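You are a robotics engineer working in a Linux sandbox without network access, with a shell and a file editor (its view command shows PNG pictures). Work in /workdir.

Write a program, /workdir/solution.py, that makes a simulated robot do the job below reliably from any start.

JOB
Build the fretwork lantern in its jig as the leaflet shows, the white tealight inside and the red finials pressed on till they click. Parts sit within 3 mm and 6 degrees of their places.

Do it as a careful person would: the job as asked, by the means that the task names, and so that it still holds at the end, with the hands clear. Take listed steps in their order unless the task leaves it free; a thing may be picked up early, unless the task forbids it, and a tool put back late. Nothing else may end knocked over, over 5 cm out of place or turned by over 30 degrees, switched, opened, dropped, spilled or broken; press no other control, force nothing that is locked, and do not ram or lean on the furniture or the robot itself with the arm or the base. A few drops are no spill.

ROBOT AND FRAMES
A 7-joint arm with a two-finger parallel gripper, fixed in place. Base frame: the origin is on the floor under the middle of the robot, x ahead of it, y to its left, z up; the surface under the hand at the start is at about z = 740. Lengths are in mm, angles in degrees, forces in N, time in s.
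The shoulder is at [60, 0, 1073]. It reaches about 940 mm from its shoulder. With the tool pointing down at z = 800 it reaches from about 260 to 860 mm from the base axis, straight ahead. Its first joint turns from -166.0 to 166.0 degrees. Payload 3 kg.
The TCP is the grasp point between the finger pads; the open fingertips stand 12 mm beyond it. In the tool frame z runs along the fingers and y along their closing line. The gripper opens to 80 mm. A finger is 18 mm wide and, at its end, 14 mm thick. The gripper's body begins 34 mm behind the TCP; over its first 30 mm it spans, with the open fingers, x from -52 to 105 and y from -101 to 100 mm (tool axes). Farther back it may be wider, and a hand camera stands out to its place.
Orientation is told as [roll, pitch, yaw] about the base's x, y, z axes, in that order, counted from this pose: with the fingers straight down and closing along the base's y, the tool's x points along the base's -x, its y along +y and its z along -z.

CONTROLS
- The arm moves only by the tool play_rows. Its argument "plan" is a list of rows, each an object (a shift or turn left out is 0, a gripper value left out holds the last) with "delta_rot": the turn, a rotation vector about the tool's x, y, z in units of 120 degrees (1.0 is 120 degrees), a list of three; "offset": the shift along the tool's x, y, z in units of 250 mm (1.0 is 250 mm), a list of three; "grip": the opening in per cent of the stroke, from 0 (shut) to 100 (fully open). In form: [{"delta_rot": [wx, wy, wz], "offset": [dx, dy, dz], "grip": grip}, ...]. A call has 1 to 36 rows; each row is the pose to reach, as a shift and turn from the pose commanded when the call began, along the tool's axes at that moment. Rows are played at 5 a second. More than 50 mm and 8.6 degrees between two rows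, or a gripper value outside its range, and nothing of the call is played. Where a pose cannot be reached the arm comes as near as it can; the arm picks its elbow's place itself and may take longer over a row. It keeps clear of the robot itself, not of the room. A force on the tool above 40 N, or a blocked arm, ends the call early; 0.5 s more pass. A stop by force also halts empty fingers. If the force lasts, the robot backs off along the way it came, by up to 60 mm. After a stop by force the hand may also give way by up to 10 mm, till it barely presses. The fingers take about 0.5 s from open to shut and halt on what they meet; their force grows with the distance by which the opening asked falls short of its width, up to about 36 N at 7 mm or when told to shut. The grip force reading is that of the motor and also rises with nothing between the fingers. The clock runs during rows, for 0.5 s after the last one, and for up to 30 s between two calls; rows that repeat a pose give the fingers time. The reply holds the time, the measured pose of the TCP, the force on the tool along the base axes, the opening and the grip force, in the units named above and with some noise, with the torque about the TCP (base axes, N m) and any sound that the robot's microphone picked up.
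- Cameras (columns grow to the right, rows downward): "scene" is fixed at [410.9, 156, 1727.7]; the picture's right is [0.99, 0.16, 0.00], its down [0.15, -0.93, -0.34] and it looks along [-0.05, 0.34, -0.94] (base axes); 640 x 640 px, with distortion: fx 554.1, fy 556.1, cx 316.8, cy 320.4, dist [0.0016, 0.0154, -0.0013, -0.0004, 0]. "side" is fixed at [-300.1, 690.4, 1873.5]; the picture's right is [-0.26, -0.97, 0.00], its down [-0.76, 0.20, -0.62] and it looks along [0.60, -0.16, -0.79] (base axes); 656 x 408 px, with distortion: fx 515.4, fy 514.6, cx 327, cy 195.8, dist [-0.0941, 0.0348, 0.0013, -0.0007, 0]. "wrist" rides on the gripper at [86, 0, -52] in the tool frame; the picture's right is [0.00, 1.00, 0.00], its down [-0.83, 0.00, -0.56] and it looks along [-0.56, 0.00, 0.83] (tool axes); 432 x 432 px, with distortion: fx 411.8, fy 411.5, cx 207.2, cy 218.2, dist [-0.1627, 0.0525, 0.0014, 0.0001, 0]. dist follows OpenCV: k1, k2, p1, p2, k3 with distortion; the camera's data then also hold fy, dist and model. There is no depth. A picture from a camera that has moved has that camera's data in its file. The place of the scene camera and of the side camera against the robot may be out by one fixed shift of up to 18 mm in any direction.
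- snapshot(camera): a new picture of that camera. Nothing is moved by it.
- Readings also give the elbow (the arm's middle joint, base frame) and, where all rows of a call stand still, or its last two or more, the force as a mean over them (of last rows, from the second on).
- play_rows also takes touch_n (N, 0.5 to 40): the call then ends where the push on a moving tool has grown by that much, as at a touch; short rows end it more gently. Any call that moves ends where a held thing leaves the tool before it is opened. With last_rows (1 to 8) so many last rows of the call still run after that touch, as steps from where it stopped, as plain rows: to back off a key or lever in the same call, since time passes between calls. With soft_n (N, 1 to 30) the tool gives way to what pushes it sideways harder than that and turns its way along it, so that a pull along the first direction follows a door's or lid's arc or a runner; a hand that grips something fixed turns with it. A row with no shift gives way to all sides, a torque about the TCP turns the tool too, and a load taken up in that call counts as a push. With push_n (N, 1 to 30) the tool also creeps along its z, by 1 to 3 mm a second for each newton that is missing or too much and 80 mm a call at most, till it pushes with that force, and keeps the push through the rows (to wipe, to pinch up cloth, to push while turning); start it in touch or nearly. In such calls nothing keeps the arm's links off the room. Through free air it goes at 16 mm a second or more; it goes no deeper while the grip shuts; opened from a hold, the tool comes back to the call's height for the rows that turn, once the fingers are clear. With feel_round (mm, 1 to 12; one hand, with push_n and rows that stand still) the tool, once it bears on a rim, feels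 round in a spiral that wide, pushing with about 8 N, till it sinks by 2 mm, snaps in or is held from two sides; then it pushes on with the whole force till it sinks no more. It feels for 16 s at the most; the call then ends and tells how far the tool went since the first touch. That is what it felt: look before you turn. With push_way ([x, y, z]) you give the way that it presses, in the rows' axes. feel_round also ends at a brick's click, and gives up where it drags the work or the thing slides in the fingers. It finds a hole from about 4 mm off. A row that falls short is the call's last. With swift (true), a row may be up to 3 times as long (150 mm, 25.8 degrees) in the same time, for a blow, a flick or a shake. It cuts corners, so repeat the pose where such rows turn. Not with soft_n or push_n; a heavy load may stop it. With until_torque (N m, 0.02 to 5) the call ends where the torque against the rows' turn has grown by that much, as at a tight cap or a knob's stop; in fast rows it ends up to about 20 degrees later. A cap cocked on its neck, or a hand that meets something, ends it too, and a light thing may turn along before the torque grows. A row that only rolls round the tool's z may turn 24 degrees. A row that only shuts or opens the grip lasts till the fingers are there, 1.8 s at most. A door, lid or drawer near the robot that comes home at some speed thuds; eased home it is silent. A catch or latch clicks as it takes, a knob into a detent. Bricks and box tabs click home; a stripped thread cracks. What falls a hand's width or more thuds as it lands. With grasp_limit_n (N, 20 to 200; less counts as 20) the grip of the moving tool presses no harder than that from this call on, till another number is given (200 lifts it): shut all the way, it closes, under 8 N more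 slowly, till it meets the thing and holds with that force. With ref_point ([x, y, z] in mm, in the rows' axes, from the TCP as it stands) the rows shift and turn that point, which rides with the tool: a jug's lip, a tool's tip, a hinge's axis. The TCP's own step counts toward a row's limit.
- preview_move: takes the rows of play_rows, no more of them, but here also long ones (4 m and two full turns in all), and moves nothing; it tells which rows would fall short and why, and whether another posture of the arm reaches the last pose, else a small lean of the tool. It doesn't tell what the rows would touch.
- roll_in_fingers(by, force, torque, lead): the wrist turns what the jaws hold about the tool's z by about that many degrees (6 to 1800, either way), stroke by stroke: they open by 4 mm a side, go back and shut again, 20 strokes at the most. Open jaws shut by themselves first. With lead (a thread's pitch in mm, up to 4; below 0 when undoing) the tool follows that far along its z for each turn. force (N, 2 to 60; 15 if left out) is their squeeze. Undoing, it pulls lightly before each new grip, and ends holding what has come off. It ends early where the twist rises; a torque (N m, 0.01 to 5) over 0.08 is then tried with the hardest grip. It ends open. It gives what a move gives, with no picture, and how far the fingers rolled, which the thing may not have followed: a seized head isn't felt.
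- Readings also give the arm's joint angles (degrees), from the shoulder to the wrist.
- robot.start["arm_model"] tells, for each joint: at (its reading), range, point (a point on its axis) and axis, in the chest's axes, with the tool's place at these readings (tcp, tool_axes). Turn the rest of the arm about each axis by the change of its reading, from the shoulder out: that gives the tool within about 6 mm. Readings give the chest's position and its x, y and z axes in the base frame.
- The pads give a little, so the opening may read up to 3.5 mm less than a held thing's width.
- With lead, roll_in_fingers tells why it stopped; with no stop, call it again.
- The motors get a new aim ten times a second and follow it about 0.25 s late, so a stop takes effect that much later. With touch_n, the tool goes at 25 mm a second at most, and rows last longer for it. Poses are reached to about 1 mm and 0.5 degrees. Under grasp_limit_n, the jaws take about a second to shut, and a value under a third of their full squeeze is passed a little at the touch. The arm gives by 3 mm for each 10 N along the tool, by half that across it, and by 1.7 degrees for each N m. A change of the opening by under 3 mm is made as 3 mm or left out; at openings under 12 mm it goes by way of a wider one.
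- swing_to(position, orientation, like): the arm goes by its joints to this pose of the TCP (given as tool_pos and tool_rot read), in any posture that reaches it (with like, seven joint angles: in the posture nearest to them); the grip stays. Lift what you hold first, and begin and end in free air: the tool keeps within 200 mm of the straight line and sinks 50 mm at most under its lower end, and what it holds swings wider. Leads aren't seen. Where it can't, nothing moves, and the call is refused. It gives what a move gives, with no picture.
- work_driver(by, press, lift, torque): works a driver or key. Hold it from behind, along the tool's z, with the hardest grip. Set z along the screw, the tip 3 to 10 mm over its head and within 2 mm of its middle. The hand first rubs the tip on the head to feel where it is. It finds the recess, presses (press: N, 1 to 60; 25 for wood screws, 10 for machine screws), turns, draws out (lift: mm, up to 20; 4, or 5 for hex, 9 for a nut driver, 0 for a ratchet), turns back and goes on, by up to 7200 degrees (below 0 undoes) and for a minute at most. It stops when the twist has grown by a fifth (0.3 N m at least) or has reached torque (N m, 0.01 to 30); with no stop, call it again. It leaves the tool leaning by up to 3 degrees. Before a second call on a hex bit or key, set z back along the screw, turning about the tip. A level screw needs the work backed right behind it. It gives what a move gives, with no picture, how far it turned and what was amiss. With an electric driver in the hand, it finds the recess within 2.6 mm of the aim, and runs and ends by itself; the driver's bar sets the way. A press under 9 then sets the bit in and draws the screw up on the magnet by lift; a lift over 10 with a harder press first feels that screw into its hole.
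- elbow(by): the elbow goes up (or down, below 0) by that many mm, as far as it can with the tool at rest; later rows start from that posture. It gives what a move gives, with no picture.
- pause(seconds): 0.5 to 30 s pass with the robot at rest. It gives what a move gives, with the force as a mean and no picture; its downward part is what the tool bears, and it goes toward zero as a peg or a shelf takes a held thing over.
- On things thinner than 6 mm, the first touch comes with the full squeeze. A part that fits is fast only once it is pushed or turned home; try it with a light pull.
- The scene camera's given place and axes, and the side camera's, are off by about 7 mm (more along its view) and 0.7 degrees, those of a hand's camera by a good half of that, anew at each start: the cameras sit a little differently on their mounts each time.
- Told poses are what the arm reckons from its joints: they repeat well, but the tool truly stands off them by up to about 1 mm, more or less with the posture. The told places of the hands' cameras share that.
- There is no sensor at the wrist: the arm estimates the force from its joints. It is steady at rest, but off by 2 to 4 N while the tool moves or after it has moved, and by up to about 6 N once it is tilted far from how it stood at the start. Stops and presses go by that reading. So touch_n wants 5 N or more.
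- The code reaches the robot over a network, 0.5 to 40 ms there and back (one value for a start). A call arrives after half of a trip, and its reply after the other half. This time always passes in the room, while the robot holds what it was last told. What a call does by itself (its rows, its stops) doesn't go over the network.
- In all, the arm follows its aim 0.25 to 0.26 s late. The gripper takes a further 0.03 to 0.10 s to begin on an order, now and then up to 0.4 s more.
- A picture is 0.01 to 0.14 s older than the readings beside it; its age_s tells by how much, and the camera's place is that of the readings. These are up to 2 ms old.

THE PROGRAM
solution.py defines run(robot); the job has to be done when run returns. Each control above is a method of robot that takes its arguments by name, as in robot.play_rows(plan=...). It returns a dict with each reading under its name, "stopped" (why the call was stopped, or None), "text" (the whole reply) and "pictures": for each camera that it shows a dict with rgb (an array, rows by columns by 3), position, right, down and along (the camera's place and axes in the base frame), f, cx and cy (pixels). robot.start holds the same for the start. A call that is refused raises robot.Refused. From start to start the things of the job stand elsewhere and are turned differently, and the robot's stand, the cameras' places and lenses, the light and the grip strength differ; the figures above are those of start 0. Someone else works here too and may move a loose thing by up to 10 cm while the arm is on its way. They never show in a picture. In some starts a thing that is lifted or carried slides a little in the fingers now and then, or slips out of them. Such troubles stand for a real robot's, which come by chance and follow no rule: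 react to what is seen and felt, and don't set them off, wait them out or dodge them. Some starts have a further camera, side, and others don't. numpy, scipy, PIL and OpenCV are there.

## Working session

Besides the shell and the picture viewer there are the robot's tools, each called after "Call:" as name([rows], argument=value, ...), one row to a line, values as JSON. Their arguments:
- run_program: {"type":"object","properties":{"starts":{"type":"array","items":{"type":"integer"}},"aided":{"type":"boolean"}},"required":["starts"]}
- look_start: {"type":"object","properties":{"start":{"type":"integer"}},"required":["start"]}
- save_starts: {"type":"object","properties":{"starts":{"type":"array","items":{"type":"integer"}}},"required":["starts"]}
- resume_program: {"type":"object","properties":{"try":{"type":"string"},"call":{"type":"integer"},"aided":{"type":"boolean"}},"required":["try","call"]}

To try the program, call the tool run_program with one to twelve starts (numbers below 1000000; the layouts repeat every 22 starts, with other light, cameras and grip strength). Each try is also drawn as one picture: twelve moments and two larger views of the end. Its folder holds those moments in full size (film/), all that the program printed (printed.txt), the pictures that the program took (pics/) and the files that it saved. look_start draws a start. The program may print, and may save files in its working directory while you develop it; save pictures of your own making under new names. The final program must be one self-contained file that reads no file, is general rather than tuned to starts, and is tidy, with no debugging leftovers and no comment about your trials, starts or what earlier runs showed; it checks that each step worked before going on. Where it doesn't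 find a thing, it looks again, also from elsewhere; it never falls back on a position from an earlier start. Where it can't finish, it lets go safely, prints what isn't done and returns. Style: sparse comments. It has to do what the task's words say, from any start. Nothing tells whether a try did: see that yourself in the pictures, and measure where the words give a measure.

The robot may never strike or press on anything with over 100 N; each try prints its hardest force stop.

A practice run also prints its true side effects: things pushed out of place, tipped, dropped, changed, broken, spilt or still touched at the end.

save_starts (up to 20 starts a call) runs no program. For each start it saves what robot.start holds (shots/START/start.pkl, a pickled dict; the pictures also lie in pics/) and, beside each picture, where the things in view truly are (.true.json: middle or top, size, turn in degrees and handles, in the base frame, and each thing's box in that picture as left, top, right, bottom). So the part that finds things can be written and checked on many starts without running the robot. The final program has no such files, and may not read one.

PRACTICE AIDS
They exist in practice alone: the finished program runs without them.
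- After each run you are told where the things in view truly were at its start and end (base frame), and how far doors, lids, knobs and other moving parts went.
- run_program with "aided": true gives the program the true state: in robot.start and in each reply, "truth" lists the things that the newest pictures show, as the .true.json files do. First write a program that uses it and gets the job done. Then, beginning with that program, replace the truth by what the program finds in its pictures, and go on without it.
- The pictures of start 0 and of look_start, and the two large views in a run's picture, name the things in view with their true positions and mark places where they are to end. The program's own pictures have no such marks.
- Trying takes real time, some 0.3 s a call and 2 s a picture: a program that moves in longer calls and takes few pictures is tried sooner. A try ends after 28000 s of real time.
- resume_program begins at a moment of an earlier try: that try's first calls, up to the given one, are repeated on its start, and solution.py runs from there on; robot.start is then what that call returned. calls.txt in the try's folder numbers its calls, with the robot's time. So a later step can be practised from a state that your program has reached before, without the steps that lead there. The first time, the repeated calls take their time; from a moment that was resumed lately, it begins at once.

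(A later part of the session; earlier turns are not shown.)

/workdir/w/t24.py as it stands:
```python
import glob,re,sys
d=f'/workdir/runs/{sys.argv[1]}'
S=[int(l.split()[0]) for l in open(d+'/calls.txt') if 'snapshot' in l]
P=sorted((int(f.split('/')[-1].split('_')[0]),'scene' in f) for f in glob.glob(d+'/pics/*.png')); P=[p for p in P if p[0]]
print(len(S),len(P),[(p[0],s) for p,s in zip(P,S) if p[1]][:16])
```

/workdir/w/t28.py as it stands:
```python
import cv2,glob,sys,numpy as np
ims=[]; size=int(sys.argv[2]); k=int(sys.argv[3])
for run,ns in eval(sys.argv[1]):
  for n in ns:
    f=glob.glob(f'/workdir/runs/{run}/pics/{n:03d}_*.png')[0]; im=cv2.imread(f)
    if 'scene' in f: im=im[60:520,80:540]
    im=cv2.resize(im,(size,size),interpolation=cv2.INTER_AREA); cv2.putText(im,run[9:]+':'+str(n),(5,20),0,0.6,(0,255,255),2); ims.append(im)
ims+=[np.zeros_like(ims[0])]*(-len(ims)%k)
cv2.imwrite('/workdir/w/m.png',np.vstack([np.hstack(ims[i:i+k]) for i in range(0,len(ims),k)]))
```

Call:
run_program(starts=[188,189,190,191,192,193,194,195,196,197,198,199])

```text
start 188: the program ran to its end; ended at 1881 s after 1186 calls; force stops 0; side effects: none; picture: runs/061_start188/film.png
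truly, at the start (base frame, mm): white tealight middle [635.0, -343.0, 748.0], turned 43.0 degrees; lantern roof middle [489.0, -129.0, 755.0], turned 29.0 degrees; grooved post middle [581.0, 160.0, 815.0], turned -90.0 degrees; fretwork panel middle [581.0, 280.0, 794.0], turned -90.0 degrees; grooved post middle [637.0, 160.0, 815.0], turned 0.0 degrees; fretwork panel middle [637.0, 280.0, 794.0], turned -90.0 degrees; grooved post middle [693.0, 160.0, 815.0], turned 0.0 degrees; fretwork panel middle [693.0, 280.0, 794.0], turned -90.0 degrees; grooved post middle [749.0, 160.0, 815.0], turned -90.0 degrees; fretwork panel middle [749.0, 280.0, 794.0], turned -90.0 degrees; red finial middle [542.0, 31.0, 750.0], turned -147.0 degrees; red finial middle [753.0, -123.0, 750.0], turned 35.0 degrees; red finial middle [761.0, -239.0, 750.0], turned 140.0 degrees; red finial middle [897.0, -275.0, 750.0], turned -90.0 degrees; lantern base middle [665.0, -10.0, 751.0], turned -90.0 degrees
truly, at the end (base frame, mm): white tealight middle [665.0, -10.0, 763.0], turned 78.0 degrees; lantern roof middle [665.0, -10.0, 877.0], turned 0.0 degrees; grooved post middle [617.0, 38.0, 815.0], turned -90.0 degrees; fretwork panel middle [666.0, 38.0, 812.0], turned 180.0 degrees; grooved post middle [617.0, -58.0, 814.0], turned 0.0 degrees; fretwork panel middle [713.0, -10.0, 812.0], turned -90.0 degrees; grooved post middle [713.0, -58.0, 814.0], turned 90.0 degrees; fretwork panel middle [665.0, -58.0, 812.0], turned -180.0 degrees; grooved post middle [713.0, 38.0, 814.0], turned -180.0 degrees; fretwork panel middle [617.0, -10.0, 812.0], turned -90.0 degrees; red finial middle [713.0, 38.0, 885.0], turned 31.0 degrees; red finial middle [713.0, -58.0, 885.0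], turned -108.0 degrees; red finial middle [617.0, 38.0, 885.0], turned -148.0 degrees; red finial middle [617.0, -58.0, 885.0], turned -71.0 degrees

start 189: the program ran to its end; ended at 710 s after 501 calls; force stops 0; side effects: none; picture: runs/061_start189/film.png
truly, at the start (base frame, mm): white tealight middle [752.0, -154.0, 748.0], turned 0.0 degrees; lantern roof middle [598.0, -181.0, 755.0], turned 126.0 degrees; grooved post middle [581.0, 210.0, 815.0], turned -90.0 degrees; fretwork panel middle [581.0, 330.0, 794.0], turned -90.0 degrees; grooved post middle [637.0, 210.0, 815.0], turned 0.0 degrees; fretwork panel middle [637.0, 330.0, 794.0], turned -90.0 degrees; grooved post middle [693.0, 210.0, 815.0], turned 0.0 degrees; fretwork panel middle [693.0, 330.0, 794.0], turned -90.0 degrees; grooved post middle [749.0, 210.0, 815.0], turned -90.0 degrees; fretwork panel middle [749.0, 330.0, 794.0], turned -90.0 degrees; red finial middle [564.0, -52.0, 750.0], turned 136.0 degrees; red finial middle [724.0, -229.0, 750.0], turned 15.0 degrees; red finial middle [885.0, -173.0, 750.0], turned 146.0 degrees; red finial middle [786.0, -231.0, 750.0], turned -173.0 degrees; lantern base middle [665.0, 40.0, 751.0], turned -90.0 degrees
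truly, at the end (base frame, mm): white tealight middle [665.0, 39.0, 763.0], turned 29.0 degrees; lantern roof middle [665.0, 40.0, 877.0], turned -180.0 degrees; grooved post middle [617.0, 88.0, 815.0], turned -90.0 degrees; fretwork panel middle [665.0, 88.0, 812.0], turned 180.0 degrees; grooved post middle [713.0, 88.0, 814.0], turned 179.0 degrees; fretwork panel middle [617.0, 39.0, 812.0], turned -90.0 degrees; grooved post middle [617.0, -8.0, 814.0], turned 0.0 degrees; fretwork panel middle [713.0, 40.0, 812.0], turned -90.0 degrees; grooved post middle [713.0, -8.0, 815.0], turned 90.0 degrees; fretwork panel middle [666.0, -8.0, 812.0], turned -180.0 degrees; red finial middle [713.0, 88.0, 885.0], turned 88.0 degrees; red finial middle [617.0, -8.0, 885.0], turned -89.0 degrees; red finial middle [617.0, 88.0, 885.0], turned 140.0 degrees; red finial middle [713.0, -8.0, 885.0], turned -67.0 degrees

start 190: the program ran to its end; ended at 892 s after 548 calls; force stops 0; side effects: none; picture: runs/061_start190/film.png
truly, at the start (base frame, mm): white tealight middle [654.0, -201.0, 748.0], turned 60.0 degrees; lantern roof middle [510.0, -214.0, 755.0], turned 60.0 degrees; grooved post middle [581.0, 160.0, 815.0], turned -90.0 degrees; fretwork panel middle [581.0, 280.0, 794.0], turned -90.0 degrees; grooved post middle [637.0, 160.0, 815.0], turned 0.0 degrees; fretwork panel middle [637.0, 280.0, 794.0], turned -90.0 degrees; grooved post middle [693.0, 160.0, 815.0], turned 0.0 degrees; fretwork panel middle [693.0, 280.0, 794.0], turned -90.0 degrees; grooved post middle [749.0, 160.0, 815.0], turned -90.0 degrees; fretwork panel middle [749.0, 280.0, 794.0], turned -90.0 degrees; red finial middle [810.0, -414.0,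 750.0], turned 155.0 degrees; red finial middle [890.0, -135.0, 750.0], turned -96.0 degrees; red finial middle [533.0, 64.0, 750.0], turned -172.0 degrees; red finial middle [820.0, -298.0, 750.0], turned 112.0 degrees; lantern base middle [665.0, -10.0, 751.0], turned -90.0 degrees
truly, at the end (base frame, mm): white tealight middle [666.0, -9.0, 763.0], turned 84.0 degrees; lantern roof middle [665.0, -10.0, 877.0], turned 90.0 degrees; grooved post middle [617.0, 38.0, 815.0], turned -90.0 degrees; fretwork panel middle [666.0, 39.0, 812.0], turned 180.0 degrees; grooved post middle [713.0, 39.0, 814.0], turned 180.0 degrees; fretwork panel middle [617.0, -10.0, 812.0], turned -90.0 degrees; grooved post middle [617.0, -58.0, 814.0], turned 0.0 degrees; fretwork panel middle [713.0, -10.0, 812.0], turned -90.0 degrees; grooved post middle [713.0, -58.0, 815.0], turned 90.0 degrees; fretwork panel middle [666.0, -57.0, 812.0], turned -180.0 degrees; red finial middle [617.0, 38.0, 885.0], turned 122.0 degrees; red finial middle [713.0, -57.0, 885.0], turned -71.0 degrees; red finial middle [617.0, -58.0, 885.0], turned -148.0 degrees; red finial middle [713.0, 39.0, 885.0], turned 105.0 degrees

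start 191: the program ran to its end; ended at 668 s after 463 calls; force stops 0; side effects: none; picture: runs/061_start191/film.png
truly, at the start (base frame, mm): white tealight middle [682.0, -180.0, 748.0], turned 43.0 degrees; lantern roof middle [483.0, -147.0, 755.0], turned 171.0 degrees; grooved post middle [581.0, 160.0, 815.0], turned -90.0 degrees; fretwork panel middle [581.0, 280.0, 794.0], turned -90.0 degrees; grooved post middle [637.0, 160.0, 815.0], turned 0.0 degrees; fretwork panel middle [637.0, 280.0, 794.0], turned -90.0 degrees; grooved post middle [693.0, 160.0, 815.0], turned 0.0 degrees; fretwork panel middle [693.0, 280.0, 794.0], turned -90.0 degrees; grooved post middle [749.0, 160.0, 815.0], turned -90.0 degrees; fretwork panel middle [749.0, 280.0, 794.0], turned -90.0 degrees; red finial middle [810.0, 221.0, 750.0], turned -119.0 degrees; red finial middle [803.0, -189.0, 750.0], turned 99.0 degrees; red finial middle [649.0, -318.0, 750.0], turned 28.0 degrees; red finial middle [577.0, -252.0, 750.0], turned -111.0 degrees; lantern base middle [665.0, -10.0, 751.0], turned -90.0 degrees
truly, at the end (base frame, mm): white tealight middle [664.0, -10.0, 763.0], turned 50.0 degrees; lantern roof middle [665.0, -10.0, 877.0], turned 180.0 degrees; grooved post middle [617.0, 38.0, 815.0], turned -90.0 degrees; fretwork panel middle [666.0, 38.0, 812.0], turned 180.0 degrees; grooved post middle [713.0, 38.0, 814.0], turned -180.0 degrees; fretwork panel middle [617.0, -10.0, 812.0], turned -90.0 degrees; grooved post middle [617.0, -58.0, 814.0], turned -1.0 degrees; fretwork panel middle [713.0, -10.0, 812.0], turned -90.0 degrees; grooved post middle [713.0, -58.0, 815.0], turned 90.0 degrees; fretwork panel middle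 [665.0, -58.0, 812.0], turned 180.0 degrees; red finial middle [617.0, 38.0, 885.0], turned 89.0 degrees; red finial middle [713.0, 38.0, 885.0], turned 178.0 degrees; red finial middle [713.0, -58.0, 885.0], turned -88.0 degrees; red finial middle [617.0, -58.0, 885.0], turned -90.0 degrees

start 192: the program ran to its end; ended at 671 s after 465 calls; force stops 0; side effects: none; picture: runs/061_start192/film.png
truly, at the start (base frame, mm): white tealight middle [536.0, 8.0, 748.0], turned 157.0 degrees; lantern roof middle [573.0, -121.0, 755.0], turned 22.0 degrees; grooved post middle [581.0, 260.0, 815.0], turned -90.0 degrees; fretwork panel middle [581.0, 380.0, 794.0], turned -90.0 degrees; grooved post middle [637.0, 260.0, 815.0], turned 0.0 degrees; fretwork panel middle [637.0, 380.0, 794.0], turned -90.0 degrees; grooved post middle [693.0, 260.0, 815.0], turned 0.0 degrees; fretwork panel middle [693.0, 380.0, 794.0], turned -90.0 degrees; grooved post middle [749.0, 260.0, 815.0], turned -90.0 degrees; fretwork panel middle [749.0, 380.0, 794.0], turned -90.0 degrees; red finial middle [778.0, -240.0, 750.0], turned 73.0 degrees; red finial middle [802.0, 80.0, 750.0], turned 168.0 degrees; red finial middle [692.0, -38.0, 750.0], turned 135.0 degrees; red finial middle [739.0, -37.0, 750.0], turned 123.0 degrees; long pine arm middle [675.0, -370.0, 751.0], turned 0.0 degrees
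truly, at the end (base frame, mm): white tealight middle [665.0, 90.0, 763.0], turned 152.0 degrees; lantern roof middle [665.0, 90.0, 877.0], turned 0.0 degrees; grooved post middle [617.0, 138.0, 815.0], turned -90.0 degrees; fretwork panel middle [666.0, 138.0, 812.0], turned -180.0 degrees; grooved post middle [713.0, 138.0, 814.0], turned -180.0 degrees; fretwork panel middle [617.0, 90.0, 812.0], turned -90.0 degrees; grooved post middle [618.0, 42.0, 814.0], turned 1.0 degrees; fretwork panel middle [713.0, 90.0, 812.0], turned -90.0 degrees; grooved post middle [713.0, 42.0, 815.0], turned 90.0 degrees; fretwork panel middle [666.0, 42.0, 812.0], turned 180.0 degrees; red finial middle [713.0, 42.0, 885.0], turned -62.0 degrees; red finial middle [618.0, 42.0, 885.0], turned -136.0 degrees; red finial middle [713.0, 138.0, 885.0], turned 151.0 degrees; red finial middle [617.0, 138.0, 885.0], turned 98.0 degrees

start 193: the program ran to its end; ended at 670 s after 478 calls; force stops 0; side effects: none; picture: runs/061_start193/film.png
truly, at the start (base frame, mm): white tealight middle [631.0, -303.0, 748.0], turned -126.0 degrees; lantern roof middle [473.0, -32.0, 755.0], turned -163.0 degrees; grooved post middle [581.0, 210.0, 815.0], turned -90.0 degrees; fretwork panel middle [581.0, 330.0, 794.0], turned -90.0 degrees; grooved post middle [637.0, 210.0, 815.0], turned 0.0 degrees; fretwork panel middle [637.0, 330.0, 794.0], turned -90.0 degrees; grooved post middle [693.0, 210.0, 815.0], turned 0.0 degrees; fretwork panel middle [693.0, 330.0, 794.0], turned -90.0 degrees; grooved post middle [749.0, 210.0, 815.0], turned -90.0 degrees; fretwork panel middle [749.0, 330.0, 794.0], turned -90.0 degrees; red finial middle [653.0,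 -123.0, 750.0], turned 36.0 degrees; red finial middle [794.0, -12.0, 750.0], turned 38.0 degrees; red finial middle [790.0, -163.0, 750.0], turned 76.0 degrees; red finial middle [877.0, -278.0, 750.0], turned -34.0 degrees; lantern base middle [665.0, 40.0, 751.0], turned -90.0 degrees
truly, at the end (base frame, mm): white tealight middle [666.0, 40.0, 763.0], turned -99.0 degrees; lantern roof middle [665.0, 40.0, 877.0], turned 180.0 degrees; grooved post middle [617.0, 88.0, 815.0], turned -90.0 degrees; fretwork panel middle [666.0, 88.0, 812.0], turned -180.0 degrees; grooved post middle [713.0, 89.0, 814.0], turned -180.0 degrees; fretwork panel middle [617.0, 40.0, 812.0], turned -90.0 degrees; grooved post middle [617.0, -8.0, 814.0], turned 1.0 degrees; fretwork panel middle [713.0, 40.0, 812.0], turned -90.0 degrees; grooved post middle [713.0, -7.0, 815.0], turned 90.0 degrees; fretwork panel middle [666.0, -7.0, 812.0], turned -180.0 degrees; red finial middle [713.0, 89.0, 885.0], turned 122.0 degrees; red finial middle [617.0, -8.0, 885.0], turned -57.0 degrees; red finial middle [617.0, 88.0, 885.0], turned 135.0 degrees; red finial middle [713.0, -7.0, 885.0], turned -108.0 degrees

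start 194: the program ran to its end; ended at 625 s after 432 calls; force stops 0; side effects: none; picture: runs/061_start194/film.png
truly, at the start (base frame, mm): white tealight middle [798.0, -177.0, 748.0], turned 65.0 degrees; lantern roof middle [412.0, -222.0, 755.0], turned -176.0 degrees; grooved post middle [581.0, 110.0, 815.0], turned -90.0 degrees; fretwork panel middle [581.0, 230.0, 794.0], turned -90.0 degrees; grooved post middle [637.0, 110.0, 815.0], turned 0.0 degrees; fretwork panel middle [637.0, 230.0, 794.0], turned -90.0 degrees; grooved post middle [693.0, 110.0, 815.0], turned 0.0 degrees; fretwork panel middle [693.0, 230.0, 794.0], turned -90.0 degrees; grooved post middle [749.0, 110.0, 815.0], turned -90.0 degrees; fretwork panel middle [749.0, 230.0, 794.0], turned -90.0 degrees; red finial middle [797.0, -454.0, 750.0], turned -17.0 degrees; red finial middle [648.0, -353.0, 750.0], turned -58.0 degrees; red finial middle [636.0, -222.0, 750.0], turned -108.0 degrees; red finial middle [723.0, -424.0, 750.0], turned -146.0 degrees; lantern base middle [665.0, -60.0, 751.0], turned -90.0 degrees
truly, at the end (base frame, mm): white tealight middle [666.0, -59.0, 763.0], turned 67.0 degrees; lantern roof middle [665.0, -59.0, 877.0], turned -180.0 degrees; grooved post middle [618.0, -12.0, 815.0], turned -90.0 degrees; fretwork panel middle [666.0, -12.0, 812.0], turned 180.0 degrees; grooved post middle [714.0, -12.0, 814.0], turned 179.0 degrees; fretwork panel middle [618.0, -60.0, 812.0], turned -90.0 degrees; grooved post middle [617.0, -108.0, 814.0], turned 0.0 degrees; fretwork panel middle [713.0, -60.0, 812.0], turned -90.0 degrees; grooved post middle [713.0, -108.0, 815.0], turned 90.0 degrees; fretwork panel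 middle [666.0, -108.0, 812.0], turned 180.0 degrees; red finial middle [618.0, -12.0, 885.0], turned 89.0 degrees; red finial middle [713.0, -108.0, 885.0], turned -99.0 degrees; red finial middle [617.0, -108.0, 885.0], turned -47.0 degrees; red finial middle [714.0, -12.0, 885.0], turned 92.0 degrees

start 195: the program ran to its end; ended at 711 s after 482 calls; force stops 0; side effects: none; picture: runs/061_start195/film.png
truly, at the start (base frame, mm): white tealight middle [697.0, 468.0, 748.0], turned -148.0 degrees; lantern roof middle [396.0, 355.0, 755.0], turned 93.0 degrees; grooved post middle [298.0, 595.0, 815.0], turned -45.0 degrees; fretwork panel middle [213.0, 680.0, 794.0], turned -45.0 degrees; grooved post middle [337.0, 634.0, 815.0], turned 45.0 degrees; fretwork panel middle [252.0, 719.0, 794.0], turned -45.0 degrees; grooved post middle [377.0, 674.0, 815.0], turned 45.0 degrees; fretwork panel middle [292.0, 759.0, 794.0], turned -45.0 degrees; grooved post middle [416.0, 713.0, 815.0], turned -45.0 degrees; fretwork panel middle [332.0, 798.0, 794.0], turned -45.0 degrees; red finial middle [605.0, 484.0, 750.0], turned 174.0 degrees; red finial middle [488.0, 699.0, 750.0], turned 10.0 degrees; red finial middle [587.0, 577.0, 750.0], turned 93.0 degrees; red finial middle [586.0, 266.0, 750.0], turned -124.0 degrees; long pine arm middle [810.0, 216.0, 751.0], turned 45.0 degrees; short pine arm middle [866.0, 159.0, 751.0], turned 45.0 degrees
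truly, at the end (base frame, mm): white tealight middle [478.0, 534.0, 763.0], turned -146.0 degrees; lantern roof middle [477.0, 534.0, 877.0], turned 135.0 degrees; grooved post middle [409.0, 534.0, 815.0], turned -45.0 degrees; fretwork panel middle [444.0, 569.0, 812.0], turned -135.0 degrees; grooved post middle [477.0, 602.0, 814.0], turned -135.0 degrees; fretwork panel middle [444.0, 500.0, 812.0], turned -45.0 degrees; grooved post middle [478.0, 466.0, 814.0], turned 45.0 degrees; fretwork panel middle [512.0, 567.0, 812.0], turned -45.0 degrees; grooved post middle [545.0, 534.0, 814.0], turned 135.0 degrees; fretwork panel middle [512.0, 500.0, 812.0], turned 45.0 degrees; red finial middle [410.0, 534.0, 885.0], turned -164.0 degrees; red finial middle [545.0, 534.0, 885.0], turned -29.0 degrees; red finial middle [478.0, 466.0, 885.0], turned -57.0 degrees; red finial middle [477.0, 602.0, 885.0], turned 176.0 degrees

start 196: the program ran to its end; ended at 694 s after 486 calls; force stops 0; side effects: none; picture: runs/061_start196/film.png
truly, at the start (base frame, mm): white tealight middle [858.0, 358.0, 748.0], turned 159.0 degrees; lantern roof middle [601.0, 216.0, 755.0], turned -148.0 degrees; grooved post middle [368.0, 524.0, 815.0], turned -45.0 degrees; fretwork panel middle [284.0, 609.0, 794.0], turned -45.0 degrees; grooved post middle [408.0, 564.0, 815.0], turned 45.0 degrees; fretwork panel middle [323.0, 648.0, 794.0], turned -45.0 degrees; grooved post middle [448.0, 603.0, 815.0], turned 45.0 degrees; fretwork panel middle [363.0, 688.0, 794.0], turned -45.0 degrees; grooved post middle [487.0, 643.0, 815.0], turned -45.0 degrees; fretwork panel middle [402.0, 728.0, 794.0], turned -45.0 degrees; red finial middle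 [412.0, 343.0, 750.0], turned 51.0 degrees; red finial middle [688.0, 469.0, 750.0], turned 145.0 degrees; red finial middle [673.0, 367.0, 750.0], turned -58.0 degrees; red finial middle [485.0, 353.0, 750.0], turned 32.0 degrees; lantern base middle [548.0, 463.0, 751.0], turned -45.0 degrees
truly, at the end (base frame, mm): white tealight middle [548.0, 462.0, 763.0], turned -47.0 degrees; lantern roof middle [548.0, 463.0, 877.0], turned -135.0 degrees; grooved post middle [480.0, 463.0, 814.0], turned -45.0 degrees; fretwork panel middle [514.0, 498.0, 812.0], turned -135.0 degrees; grooved post middle [548.0, 531.0, 814.0], turned -135.0 degrees; fretwork panel middle [514.0, 429.0, 812.0], turned -45.0 degrees; grooved post middle [548.0, 395.0, 814.0], turned 45.0 degrees; fretwork panel middle [582.0, 497.0, 812.0], turned -45.0 degrees; grooved post middle [616.0, 463.0, 814.0], turned 135.0 degrees; fretwork panel middle [582.0, 430.0, 812.0], turned -135.0 degrees; red finial middle [480.0, 463.0, 885.0], turned 164.0 degrees; red finial middle [616.0, 463.0, 885.0], turned -31.0 degrees; red finial middle [548.0, 395.0, 885.0], turned -32.0 degrees; red finial middle [548.0, 531.0, 885.0], turned 120.0 degrees

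start 197: the program ran to its end; ended at 603 s after 435 calls; force stops 0; side effects: none; picture: runs/061_start197/film.png
truly, at the start (base frame, mm): white tealight middle [284.0, -530.0, 748.0], turned 150.0 degrees; lantern roof middle [332.0, -683.0, 755.0], turned -124.0 degrees; grooved post middle [489.0, -333.0, 815.0], turned -135.0 degrees; fretwork panel middle [573.0, -248.0, 794.0], turned -135.0 degrees; grooved post middle [528.0, -373.0, 815.0], turned -45.0 degrees; fretwork panel middle [613.0, -288.0, 794.0], turned -135.0 degrees; grooved post middle [568.0, -412.0, 815.0], turned -45.0 degrees; fretwork panel middle [653.0, -328.0, 794.0], turned -135.0 degrees; grooved post middle [607.0, -452.0, 815.0], turned -135.0 degrees; fretwork panel middle [692.0, -367.0, 794.0], turned -135.0 degrees; red finial middle [133.0, -769.0, 750.0], turned 18.0 degrees; red finial middle [222.0, -638.0, 750.0], turned 12.0 degrees; red finial middle [182.0, -524.0, 750.0], turned 138.0 degrees; red finial middle [250.0, -811.0, 750.0], turned 56.0 degrees; lantern base middle [428.0, -513.0, 751.0], turned -135.0 degrees
truly, at the end (base frame, mm): white tealight middle [428.0, -514.0, 763.0], turned 155.0 degrees; lantern roof middle [428.0, -513.0, 877.0], turned -135.0 degrees; grooved post middle [428.0, -445.0, 815.0], turned -135.0 degrees; fretwork panel middle [462.0, -479.0, 812.0], turned 135.0 degrees; grooved post middle [496.0, -513.0, 814.0], turned 135.0 degrees; fretwork panel middle [394.0, -479.0, 812.0], turned -135.0 degrees; grooved post middle [360.0, -513.0, 814.0], turned -45.0 degrees; fretwork panel middle [462.0, -547.0, 812.0], turned -135.0 degrees; grooved post middle [428.0, -581.0, 815.0], turned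 45.0 degrees; fretwork panel middle [394.0, -547.0, 812.0], turned 135.0 degrees; red finial middle [496.0, -513.0, 885.0], turned 40.0 degrees; red finial middle [428.0, -446.0, 885.0], turned 73.0 degrees; red finial middle [360.0, -513.0, 885.0], turned 150.0 degrees; red finial middle [428.0, -581.0, 885.0], turned -133.0 degrees

start 198: the program ran to its end; ended at 752 s after 509 calls; force stops 0; side effects: none; picture: runs/061_start198/film.png
truly, at the start (base frame, mm): white tealight middle [694.0, 299.0, 748.0], turned 72.0 degrees; lantern roof middle [386.0, 349.0, 755.0], turned -155.0 degrees; grooved post middle [298.0, 595.0, 815.0], turned -45.0 degrees; fretwork panel middle [213.0, 680.0, 794.0], turned -45.0 degrees; grooved post middle [337.0, 634.0, 815.0], turned 45.0 degrees; fretwork panel middle [252.0, 719.0, 794.0], turned -45.0 degrees; grooved post middle [377.0, 674.0, 815.0], turned 45.0 degrees; fretwork panel middle [292.0, 759.0, 794.0], turned -45.0 degrees; grooved post middle [416.0, 713.0, 815.0], turned -45.0 degrees; fretwork panel middle [332.0, 798.0, 794.0], turned -45.0 degrees; red finial middle [506.0, 663.0, 750.0], turned -91.0 degrees; red finial middle [727.0, 419.0, 750.0], turned -39.0 degrees; red finial middle [694.0, 491.0, 750.0], turned 142.0 degrees; red finial middle [746.0, 456.0, 750.0], turned 116.0 degrees; lantern base middle [477.0, 534.0, 751.0], turned -45.0 degrees
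truly, at the end (base frame, mm): white tealight middle [477.0, 533.0, 763.0], turned 112.0 degrees; lantern roof middle [477.0, 534.0, 877.0], turned -135.0 degrees; grooved post middle [409.0, 534.0, 815.0], turned -45.0 degrees; fretwork panel middle [444.0, 568.0, 812.0], turned -135.0 degrees; grooved post middle [477.0, 601.0, 814.0], turned -135.0 degrees; fretwork panel middle [444.0, 499.0, 812.0], turned -45.0 degrees; grooved post middle [477.0, 466.0, 814.0], turned 45.0 degrees; fretwork panel middle [512.0, 568.0, 812.0], turned -45.0 degrees; grooved post middle [545.0, 534.0, 815.0], turned 135.0 degrees; fretwork panel middle [511.0, 500.0, 812.0], turned 45.0 degrees; red finial middle [477.0, 466.0, 885.0], turned -81.0 degrees; red finial middle [477.0, 601.0, 885.0], turned -165.0 degrees; red finial middle [545.0, 534.0, 885.0], turned -29.0 degrees; red finial middle [410.0, 534.0, 885.0], turned 163.0 degrees

start 199: the program ran to its end; ended at 593 s after 434 calls; force stops 0; side effects: none; picture: runs/061_start199/film.png
truly, at the start (base frame, mm): white tealight middle [808.0, -306.0, 748.0], turned 159.0 degrees; lantern roof middle [690.0, -169.0, 755.0], turned -110.0 degrees; grooved post middle [581.0, 210.0, 815.0], turned -90.0 degrees; fretwork panel middle [581.0, 330.0, 794.0], turned -90.0 degrees; grooved post middle [637.0, 210.0, 815.0], turned 0.0 degrees; fretwork panel middle [637.0, 330.0, 794.0], turned -90.0 degrees; grooved post middle [693.0, 210.0, 815.0], turned 0.0 degrees; fretwork panel middle [693.0, 330.0, 794.0], turned -90.0 degrees; grooved post middle [749.0, 210.0, 815.0], turned -90.0 degrees; fretwork panel middle [749.0, 330.0, 794.0], turned -90.0 degrees; red finial middle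 [524.0, 137.0, 750.0], turned -105.0 degrees; red finial middle [475.0, 81.0, 750.0], turned 159.0 degrees; red finial middle [442.0, -27.0, 750.0], turned 1.0 degrees; red finial middle [527.0, -160.0, 750.0], turned 42.0 degrees; lantern base middle [665.0, 40.0, 751.0], turned -90.0 degrees
truly, at the end (base frame, mm): white tealight middle [666.0, 40.0, 763.0], turned 174.0 degrees; lantern roof middle [665.0, 40.0, 877.0], turned -90.0 degrees; grooved post middle [617.0, 88.0, 814.0], turned -90.0 degrees; fretwork panel middle [666.0, 88.0, 812.0], turned 180.0 degrees; grooved post middle [713.0, 88.0, 814.0], turned -180.0 degrees; fretwork panel middle [617.0, 39.0, 812.0], turned -90.0 degrees; grooved post middle [618.0, -8.0, 814.0], turned 0.0 degrees; fretwork panel middle [714.0, 40.0, 812.0], turned -90.0 degrees; grooved post middle [714.0, -8.0, 814.0], turned 90.0 degrees; fretwork panel middle [665.0, -9.0, 812.0], turned -180.0 degrees; red finial middle [617.0, 88.0, 885.0], turned 105.0 degrees; red finial middle [618.0, -8.0, 885.0], turned -133.0 degrees; red finial middle [713.0, -8.0, 885.0], turned -85.0 degrees; red finial middle [713.0, 88.0, 885.0], turned 92.0 degrees
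```

```bash
cd /workdir; python3 w/t24.py 061_start188; python3 w/t24.py 061_start190; cat runs/061_start1*/printed.txt | head
```

```text
173 173 [(4, 4), (67, 57), (88, 74), (124, 105), (167, 141), (194, 165), (379, 338), (460, 415), (598, 548), (616, 566), (641, 590), (679, 627), (717, 664), (776, 722), (815, 760), (849, 793)]
80 80 [(4, 4), (68, 58), (98, 83), (211, 181), (250, 217), (297, 261), (396, 354), (422, 379), (519, 472)]
```

View /workdir/runs/061_start188/film.png

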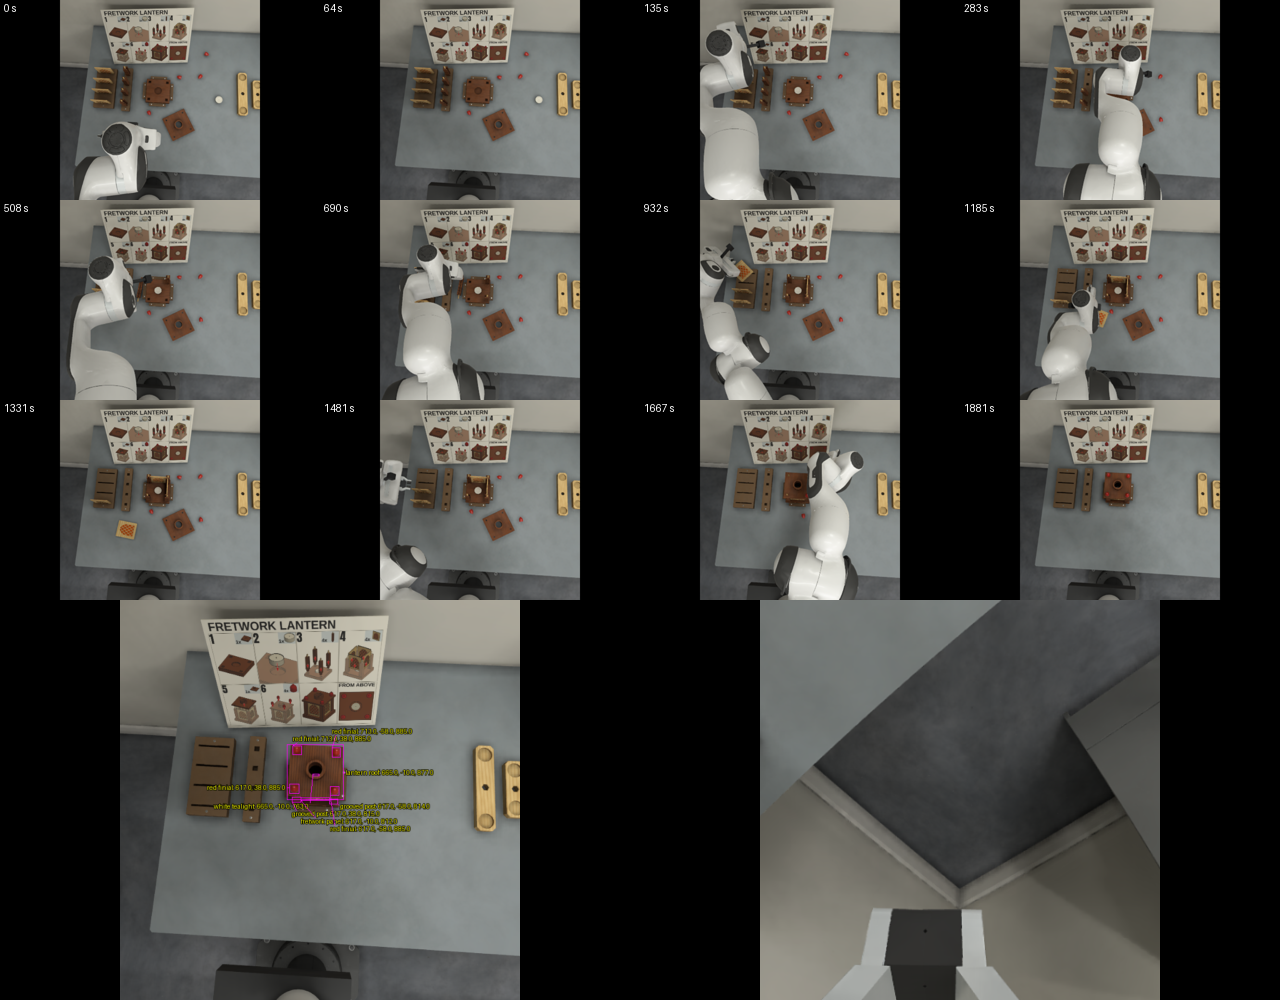

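```bash
cd /workdir; ls runs/061_start188/pics | grep scene.png | tr '\n' ' '; python3 w/t28.py "[('061_start188',[124,167,194,379,460,598,616,641,679,717,776,815]),('061_start190',[211,250,297,396])]" 400 4
```

```text
000_scene.png 004_scene.png 067_scene.png 088_scene.png 1022_scene.png 1047_scene.png 124_scene.png 167_scene.png 194_scene.png 379_scene.png 460_scene.png 598_scene.png 616_scene.png 641_scene.png 679_scene.png 717_scene.png 776_scene.png 815_scene.png 849_scene.png 887_scene.png 927_scene.png 
```

View /workdir/w/m.png

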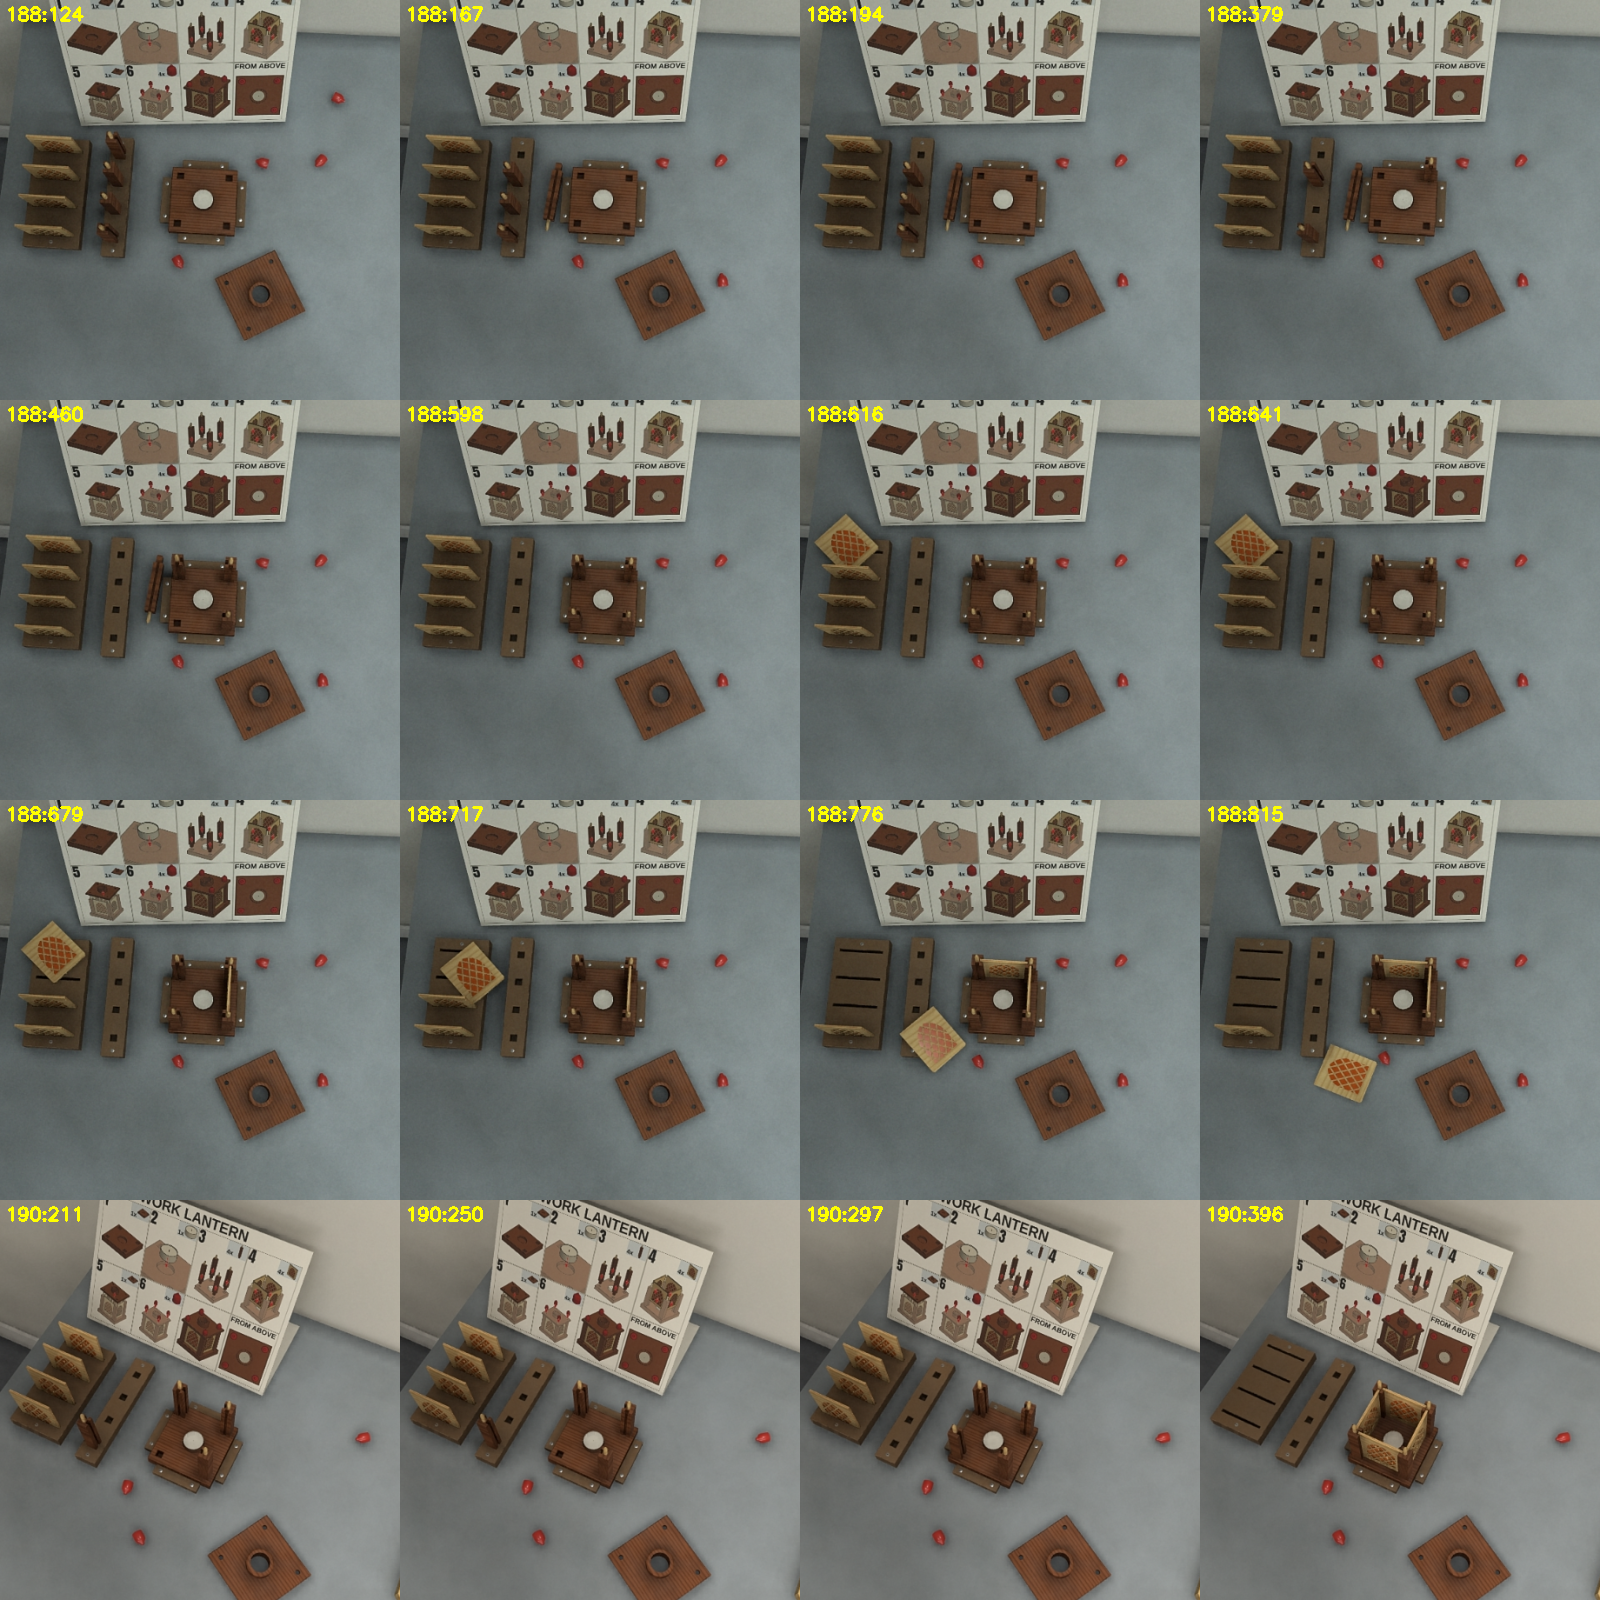

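```bash
cd /workdir; grep -h "look panel" runs/*/notes.txt | awk '{print $NF}' | sort -n | uniq -c | tail -12; echo; grep "look panel" runs/*/notes.txt | awk '$NF>1.5' | cut -c1-140 | head -30; echo; grep -c . /dev/null; grep "panel does not go in" runs/*/notes.txt | cut -c1-120
```

```text
      1 46
      1 50
      3 53
      3 55
      3 64
      3 65
      3 69
     15 90
      3 92
      3 98
      1 105
      2 180

runs/015_start8/notes.txt: 317.9 #65 look panel w 0.0 [-1.1 -2.  79.1] 3
runs/015_start8/notes.txt: 317.9 #66 look panel w 0.0 [-1.1 -2.  79.1] 3
runs/019_start14/notes.txt: 274.7 #55 look panel w 0.0 [-10.   50.2 208.2] 50
runs/019_start15/notes.txt: 307.3 #67 look panel w 0.0 [-15.  109.8 272.4] 90
runs/019_start16/notes.txt: 271.1 #58 look panel w 0.0 [ -1.1  -0.6 187.2] 16
runs/019_start16/notes.txt: 345.4 #68 look panel w 3.6 [17.9 -0.5 36.8] 16
runs/019_start16/notes.txt: 346.6 #69 look panel w 3.6 [17.4 -0.1 37.8] 16
runs/019_start16/notes.txt: 405.4 #81 look panel w 0.0 [ -9.4   3.  107.1] 25
runs/019_start19/notes.txt: 290.2 #55 look panel w 0.0 [-158.9  -29.5  231.4] 90
runs/019_start21/notes.txt: 208.0 #48 look panel w 0.0 [ 1.2  1.6 79.1] 3
runs/019_start21/notes.txt: 208.0 #49 look panel w 0.0 [ 1.2  1.6 79.1] 3
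runs/019_start21/notes.txt: 381.1 #79 look panel w 0.0 [-17.   90.5 239.5] 105
runs/022_start22/notes.txt: 316.9 #63 look panel w 0.0 [  0.9   0.4 179.5] 15
runs/022_start22/notes.txt: 393.4 #73 look panel w 3.8 [-20.5   0.5  36.7] 15
runs/022_start22/notes.txt: 394.6 #74 look panel w 3.6 [-20.1   0.4  36.7] 15
runs/025_start34/notes.txt: 388.9 #71 look panel w 0.0 [-32.1  89.5 254.4] 90
runs/025_start36/notes.txt: 444.9 #85 look panel w 0.0 [ 39.4  -2.1 217.7] 65
runs/025_start36/notes.txt: 524.4 #95 look panel w 3.5 [-4.8  0.4 39.1] 65
runs/025_start36/notes.txt: 525.5 #96 look panel w 3.5 [-5.3  0.2 38.8] 65
runs/025_start39/notes.txt:4382.8 #510 look panel w 3.4 [ 7.4 -0.  50.1] 90
runs/025_start39/notes.txt:4383.9 #511 look panel w 3.4 [ 7.4  0.1 49.3] 90
runs/025_start40/notes.txt: 462.7 #85 look panel w 0.0 [  8.4 -56.8 200.7] 90
runs/025_start40/notes.txt: 782.3 #119 look panel w 3.4 [-14.   -0.6  48.5] 180
runs/025_start40/notes.txt: 783.6 #120 look panel w 3.4 [-14.2   0.1  48.9] 180
runs/025_start40/notes.txt: 809.5 #122 look panel w 3.4 [ 6.9 -0.3 48.6] 90
runs/025_start40/notes.txt: 810.7 #123 look panel w 3.4 [ 6.4 -0.5 49.3] 90
runs/025_start41/notes.txt: 420.5 #78 look panel w 0.0 [ 28.7  -1.7 184.1] 55
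runs/025_start41/notes.txt: 496.1 #88 look panel w 3.4 [-16.7  -0.5  46.9] 55
runs/025_start41/notes.txt: 497.2 #89 look panel w 3.4 [-17.5  -0.2  47.2] 55
runs/025_start42/notes.txt: 476.4 #85 look panel w 0.0 [-56.2  -8.1 217.2] 69

0
runs/011_start4/notes.txt:<run_path>.Trouble: the panel does not go in
runs/014_start6/notes.txt:<run_path>.Trouble: the panel does not go in
runs/014_start7/notes.txt:<run_path>.Trouble: the panel does not go in
runs/014_start8/notes.txt:<run_path>.Trouble: the panel does not go in
runs/014_start9/notes.txt:<run_path>.Trouble: the panel does not go in
runs/056_start0/notes.txt:1869.8 #271 MISHAP  the panel does not go in z 966.5 F [ 0.2 -0.3  0. ] 
runs/057_start11/notes.txt: 507.7 #92 MISHAP  the panel does not go in z 968.4 F [ 0.2 -1.1  1.8] 
runs/060_start180/notes.txt: 460.8 #36 MISHAP  the panel does not go in call 305 z 966.5 F [ 1.  -0.6 -1. ] 
```

```bash
cd /workdir; python3 w/t24.py 059_start178; awk '{printf "%s:%s%s ", $1, $2, substr($4,1,2)}' runs/059_start178/calls.txt | cut -d' ' -f225-330; grep -h "lowered panel" runs/0[3-6]*/notes.txt | awk '{gsub(/[\[\]]/," "); print int($7+0.5)}' | sort -n | uniq -c | tr '\n' ';'
```

```text
278 278 [(4, 4), (72, 60), (100, 83), (223, 191), (289, 252), (315, 276), (589, 538), (673, 620), (960, 901), (1042, 982), (1327, 1263), (1411, 1346), (1614, 1547), (1638, 1571), (1839, 1770), (1865, 1796)]
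225:309.0pl 226:310.6pl 227:314.6pl 228:316.5pl 229:317.2pl 230:318.4pl 231:319.1pl 232:320.6pl 233:324.6pl 234:326.6pl 235:327.3pl 236:328.4pl 237:329.1pl 238:329.9pl 239:330.6pl 240:331.3pl 241:332.9pl 242:336.8pl 243:338.7pl 244:340.7pl 245:341.5pl 246:343.4sw 247:345.3pl 248:346.7pl 249:347.4pl 250:349.9sw 251:350.8pl 252:350.8sn 253:355.3sw 254:357.0pl 255:357.0sn 256:360.4sw 257:361.4pl 258:361.4sn 259:366.8sw 260:367.8pl 261:367.8sn 262:375.1sw 263:376.0pl 264:376.1sn 265:379.4sw 266:380.3pl 267:380.3sn 268:383.3sw 269:384.2pl 270:384.3sn 271:390.5sw 272:391.4pl 273:391.4sn 274:400.4sw 275:401.4pl 276:401.4sn 277:408.9sw 278:409.8pl 279:411.0pl 280:411.0sn 281:412.1pl 282:415.2pl 283:416.4pl 284:417.5pl 285:419.0pl 286:421.1sw 287:422.0pl 288:422.8pl 289:424.7pl 290:425.4pl 291:427.0pl 292:431.1pl 293:432.2pl 294:433.4pl 295:434.7pl 296:434.7sn 297:439.8pl 298:441.9sw 299:442.8pl 300:443.9pl 301:444.0sn 302:445.1pl 303:448.2pl 304:449.3pl 305:450.5pl 306:451.9pl 307:454.2sw 308:455.8pl 309:456.6pl 310:458.5pl 311:459.2pl 312:460.8pl 313:464.9pl 314:466.0pl 315:467.2pl 316:468.5pl 317:468.5sn 318:473.1pl 319:474.7sw 320:475.6pl 321:476.7pl 322:476.8sn 323:477.8pl 324:480.9pl 325:481.7pl 326:482.8pl 327:483.9pl 328:485.2pl 329:487.5sw 330:489.2pl
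      5 -1;    229 0;     19 1;      5 16;      4 17;      8 18;      9 19;      5 96;      1 97;
```

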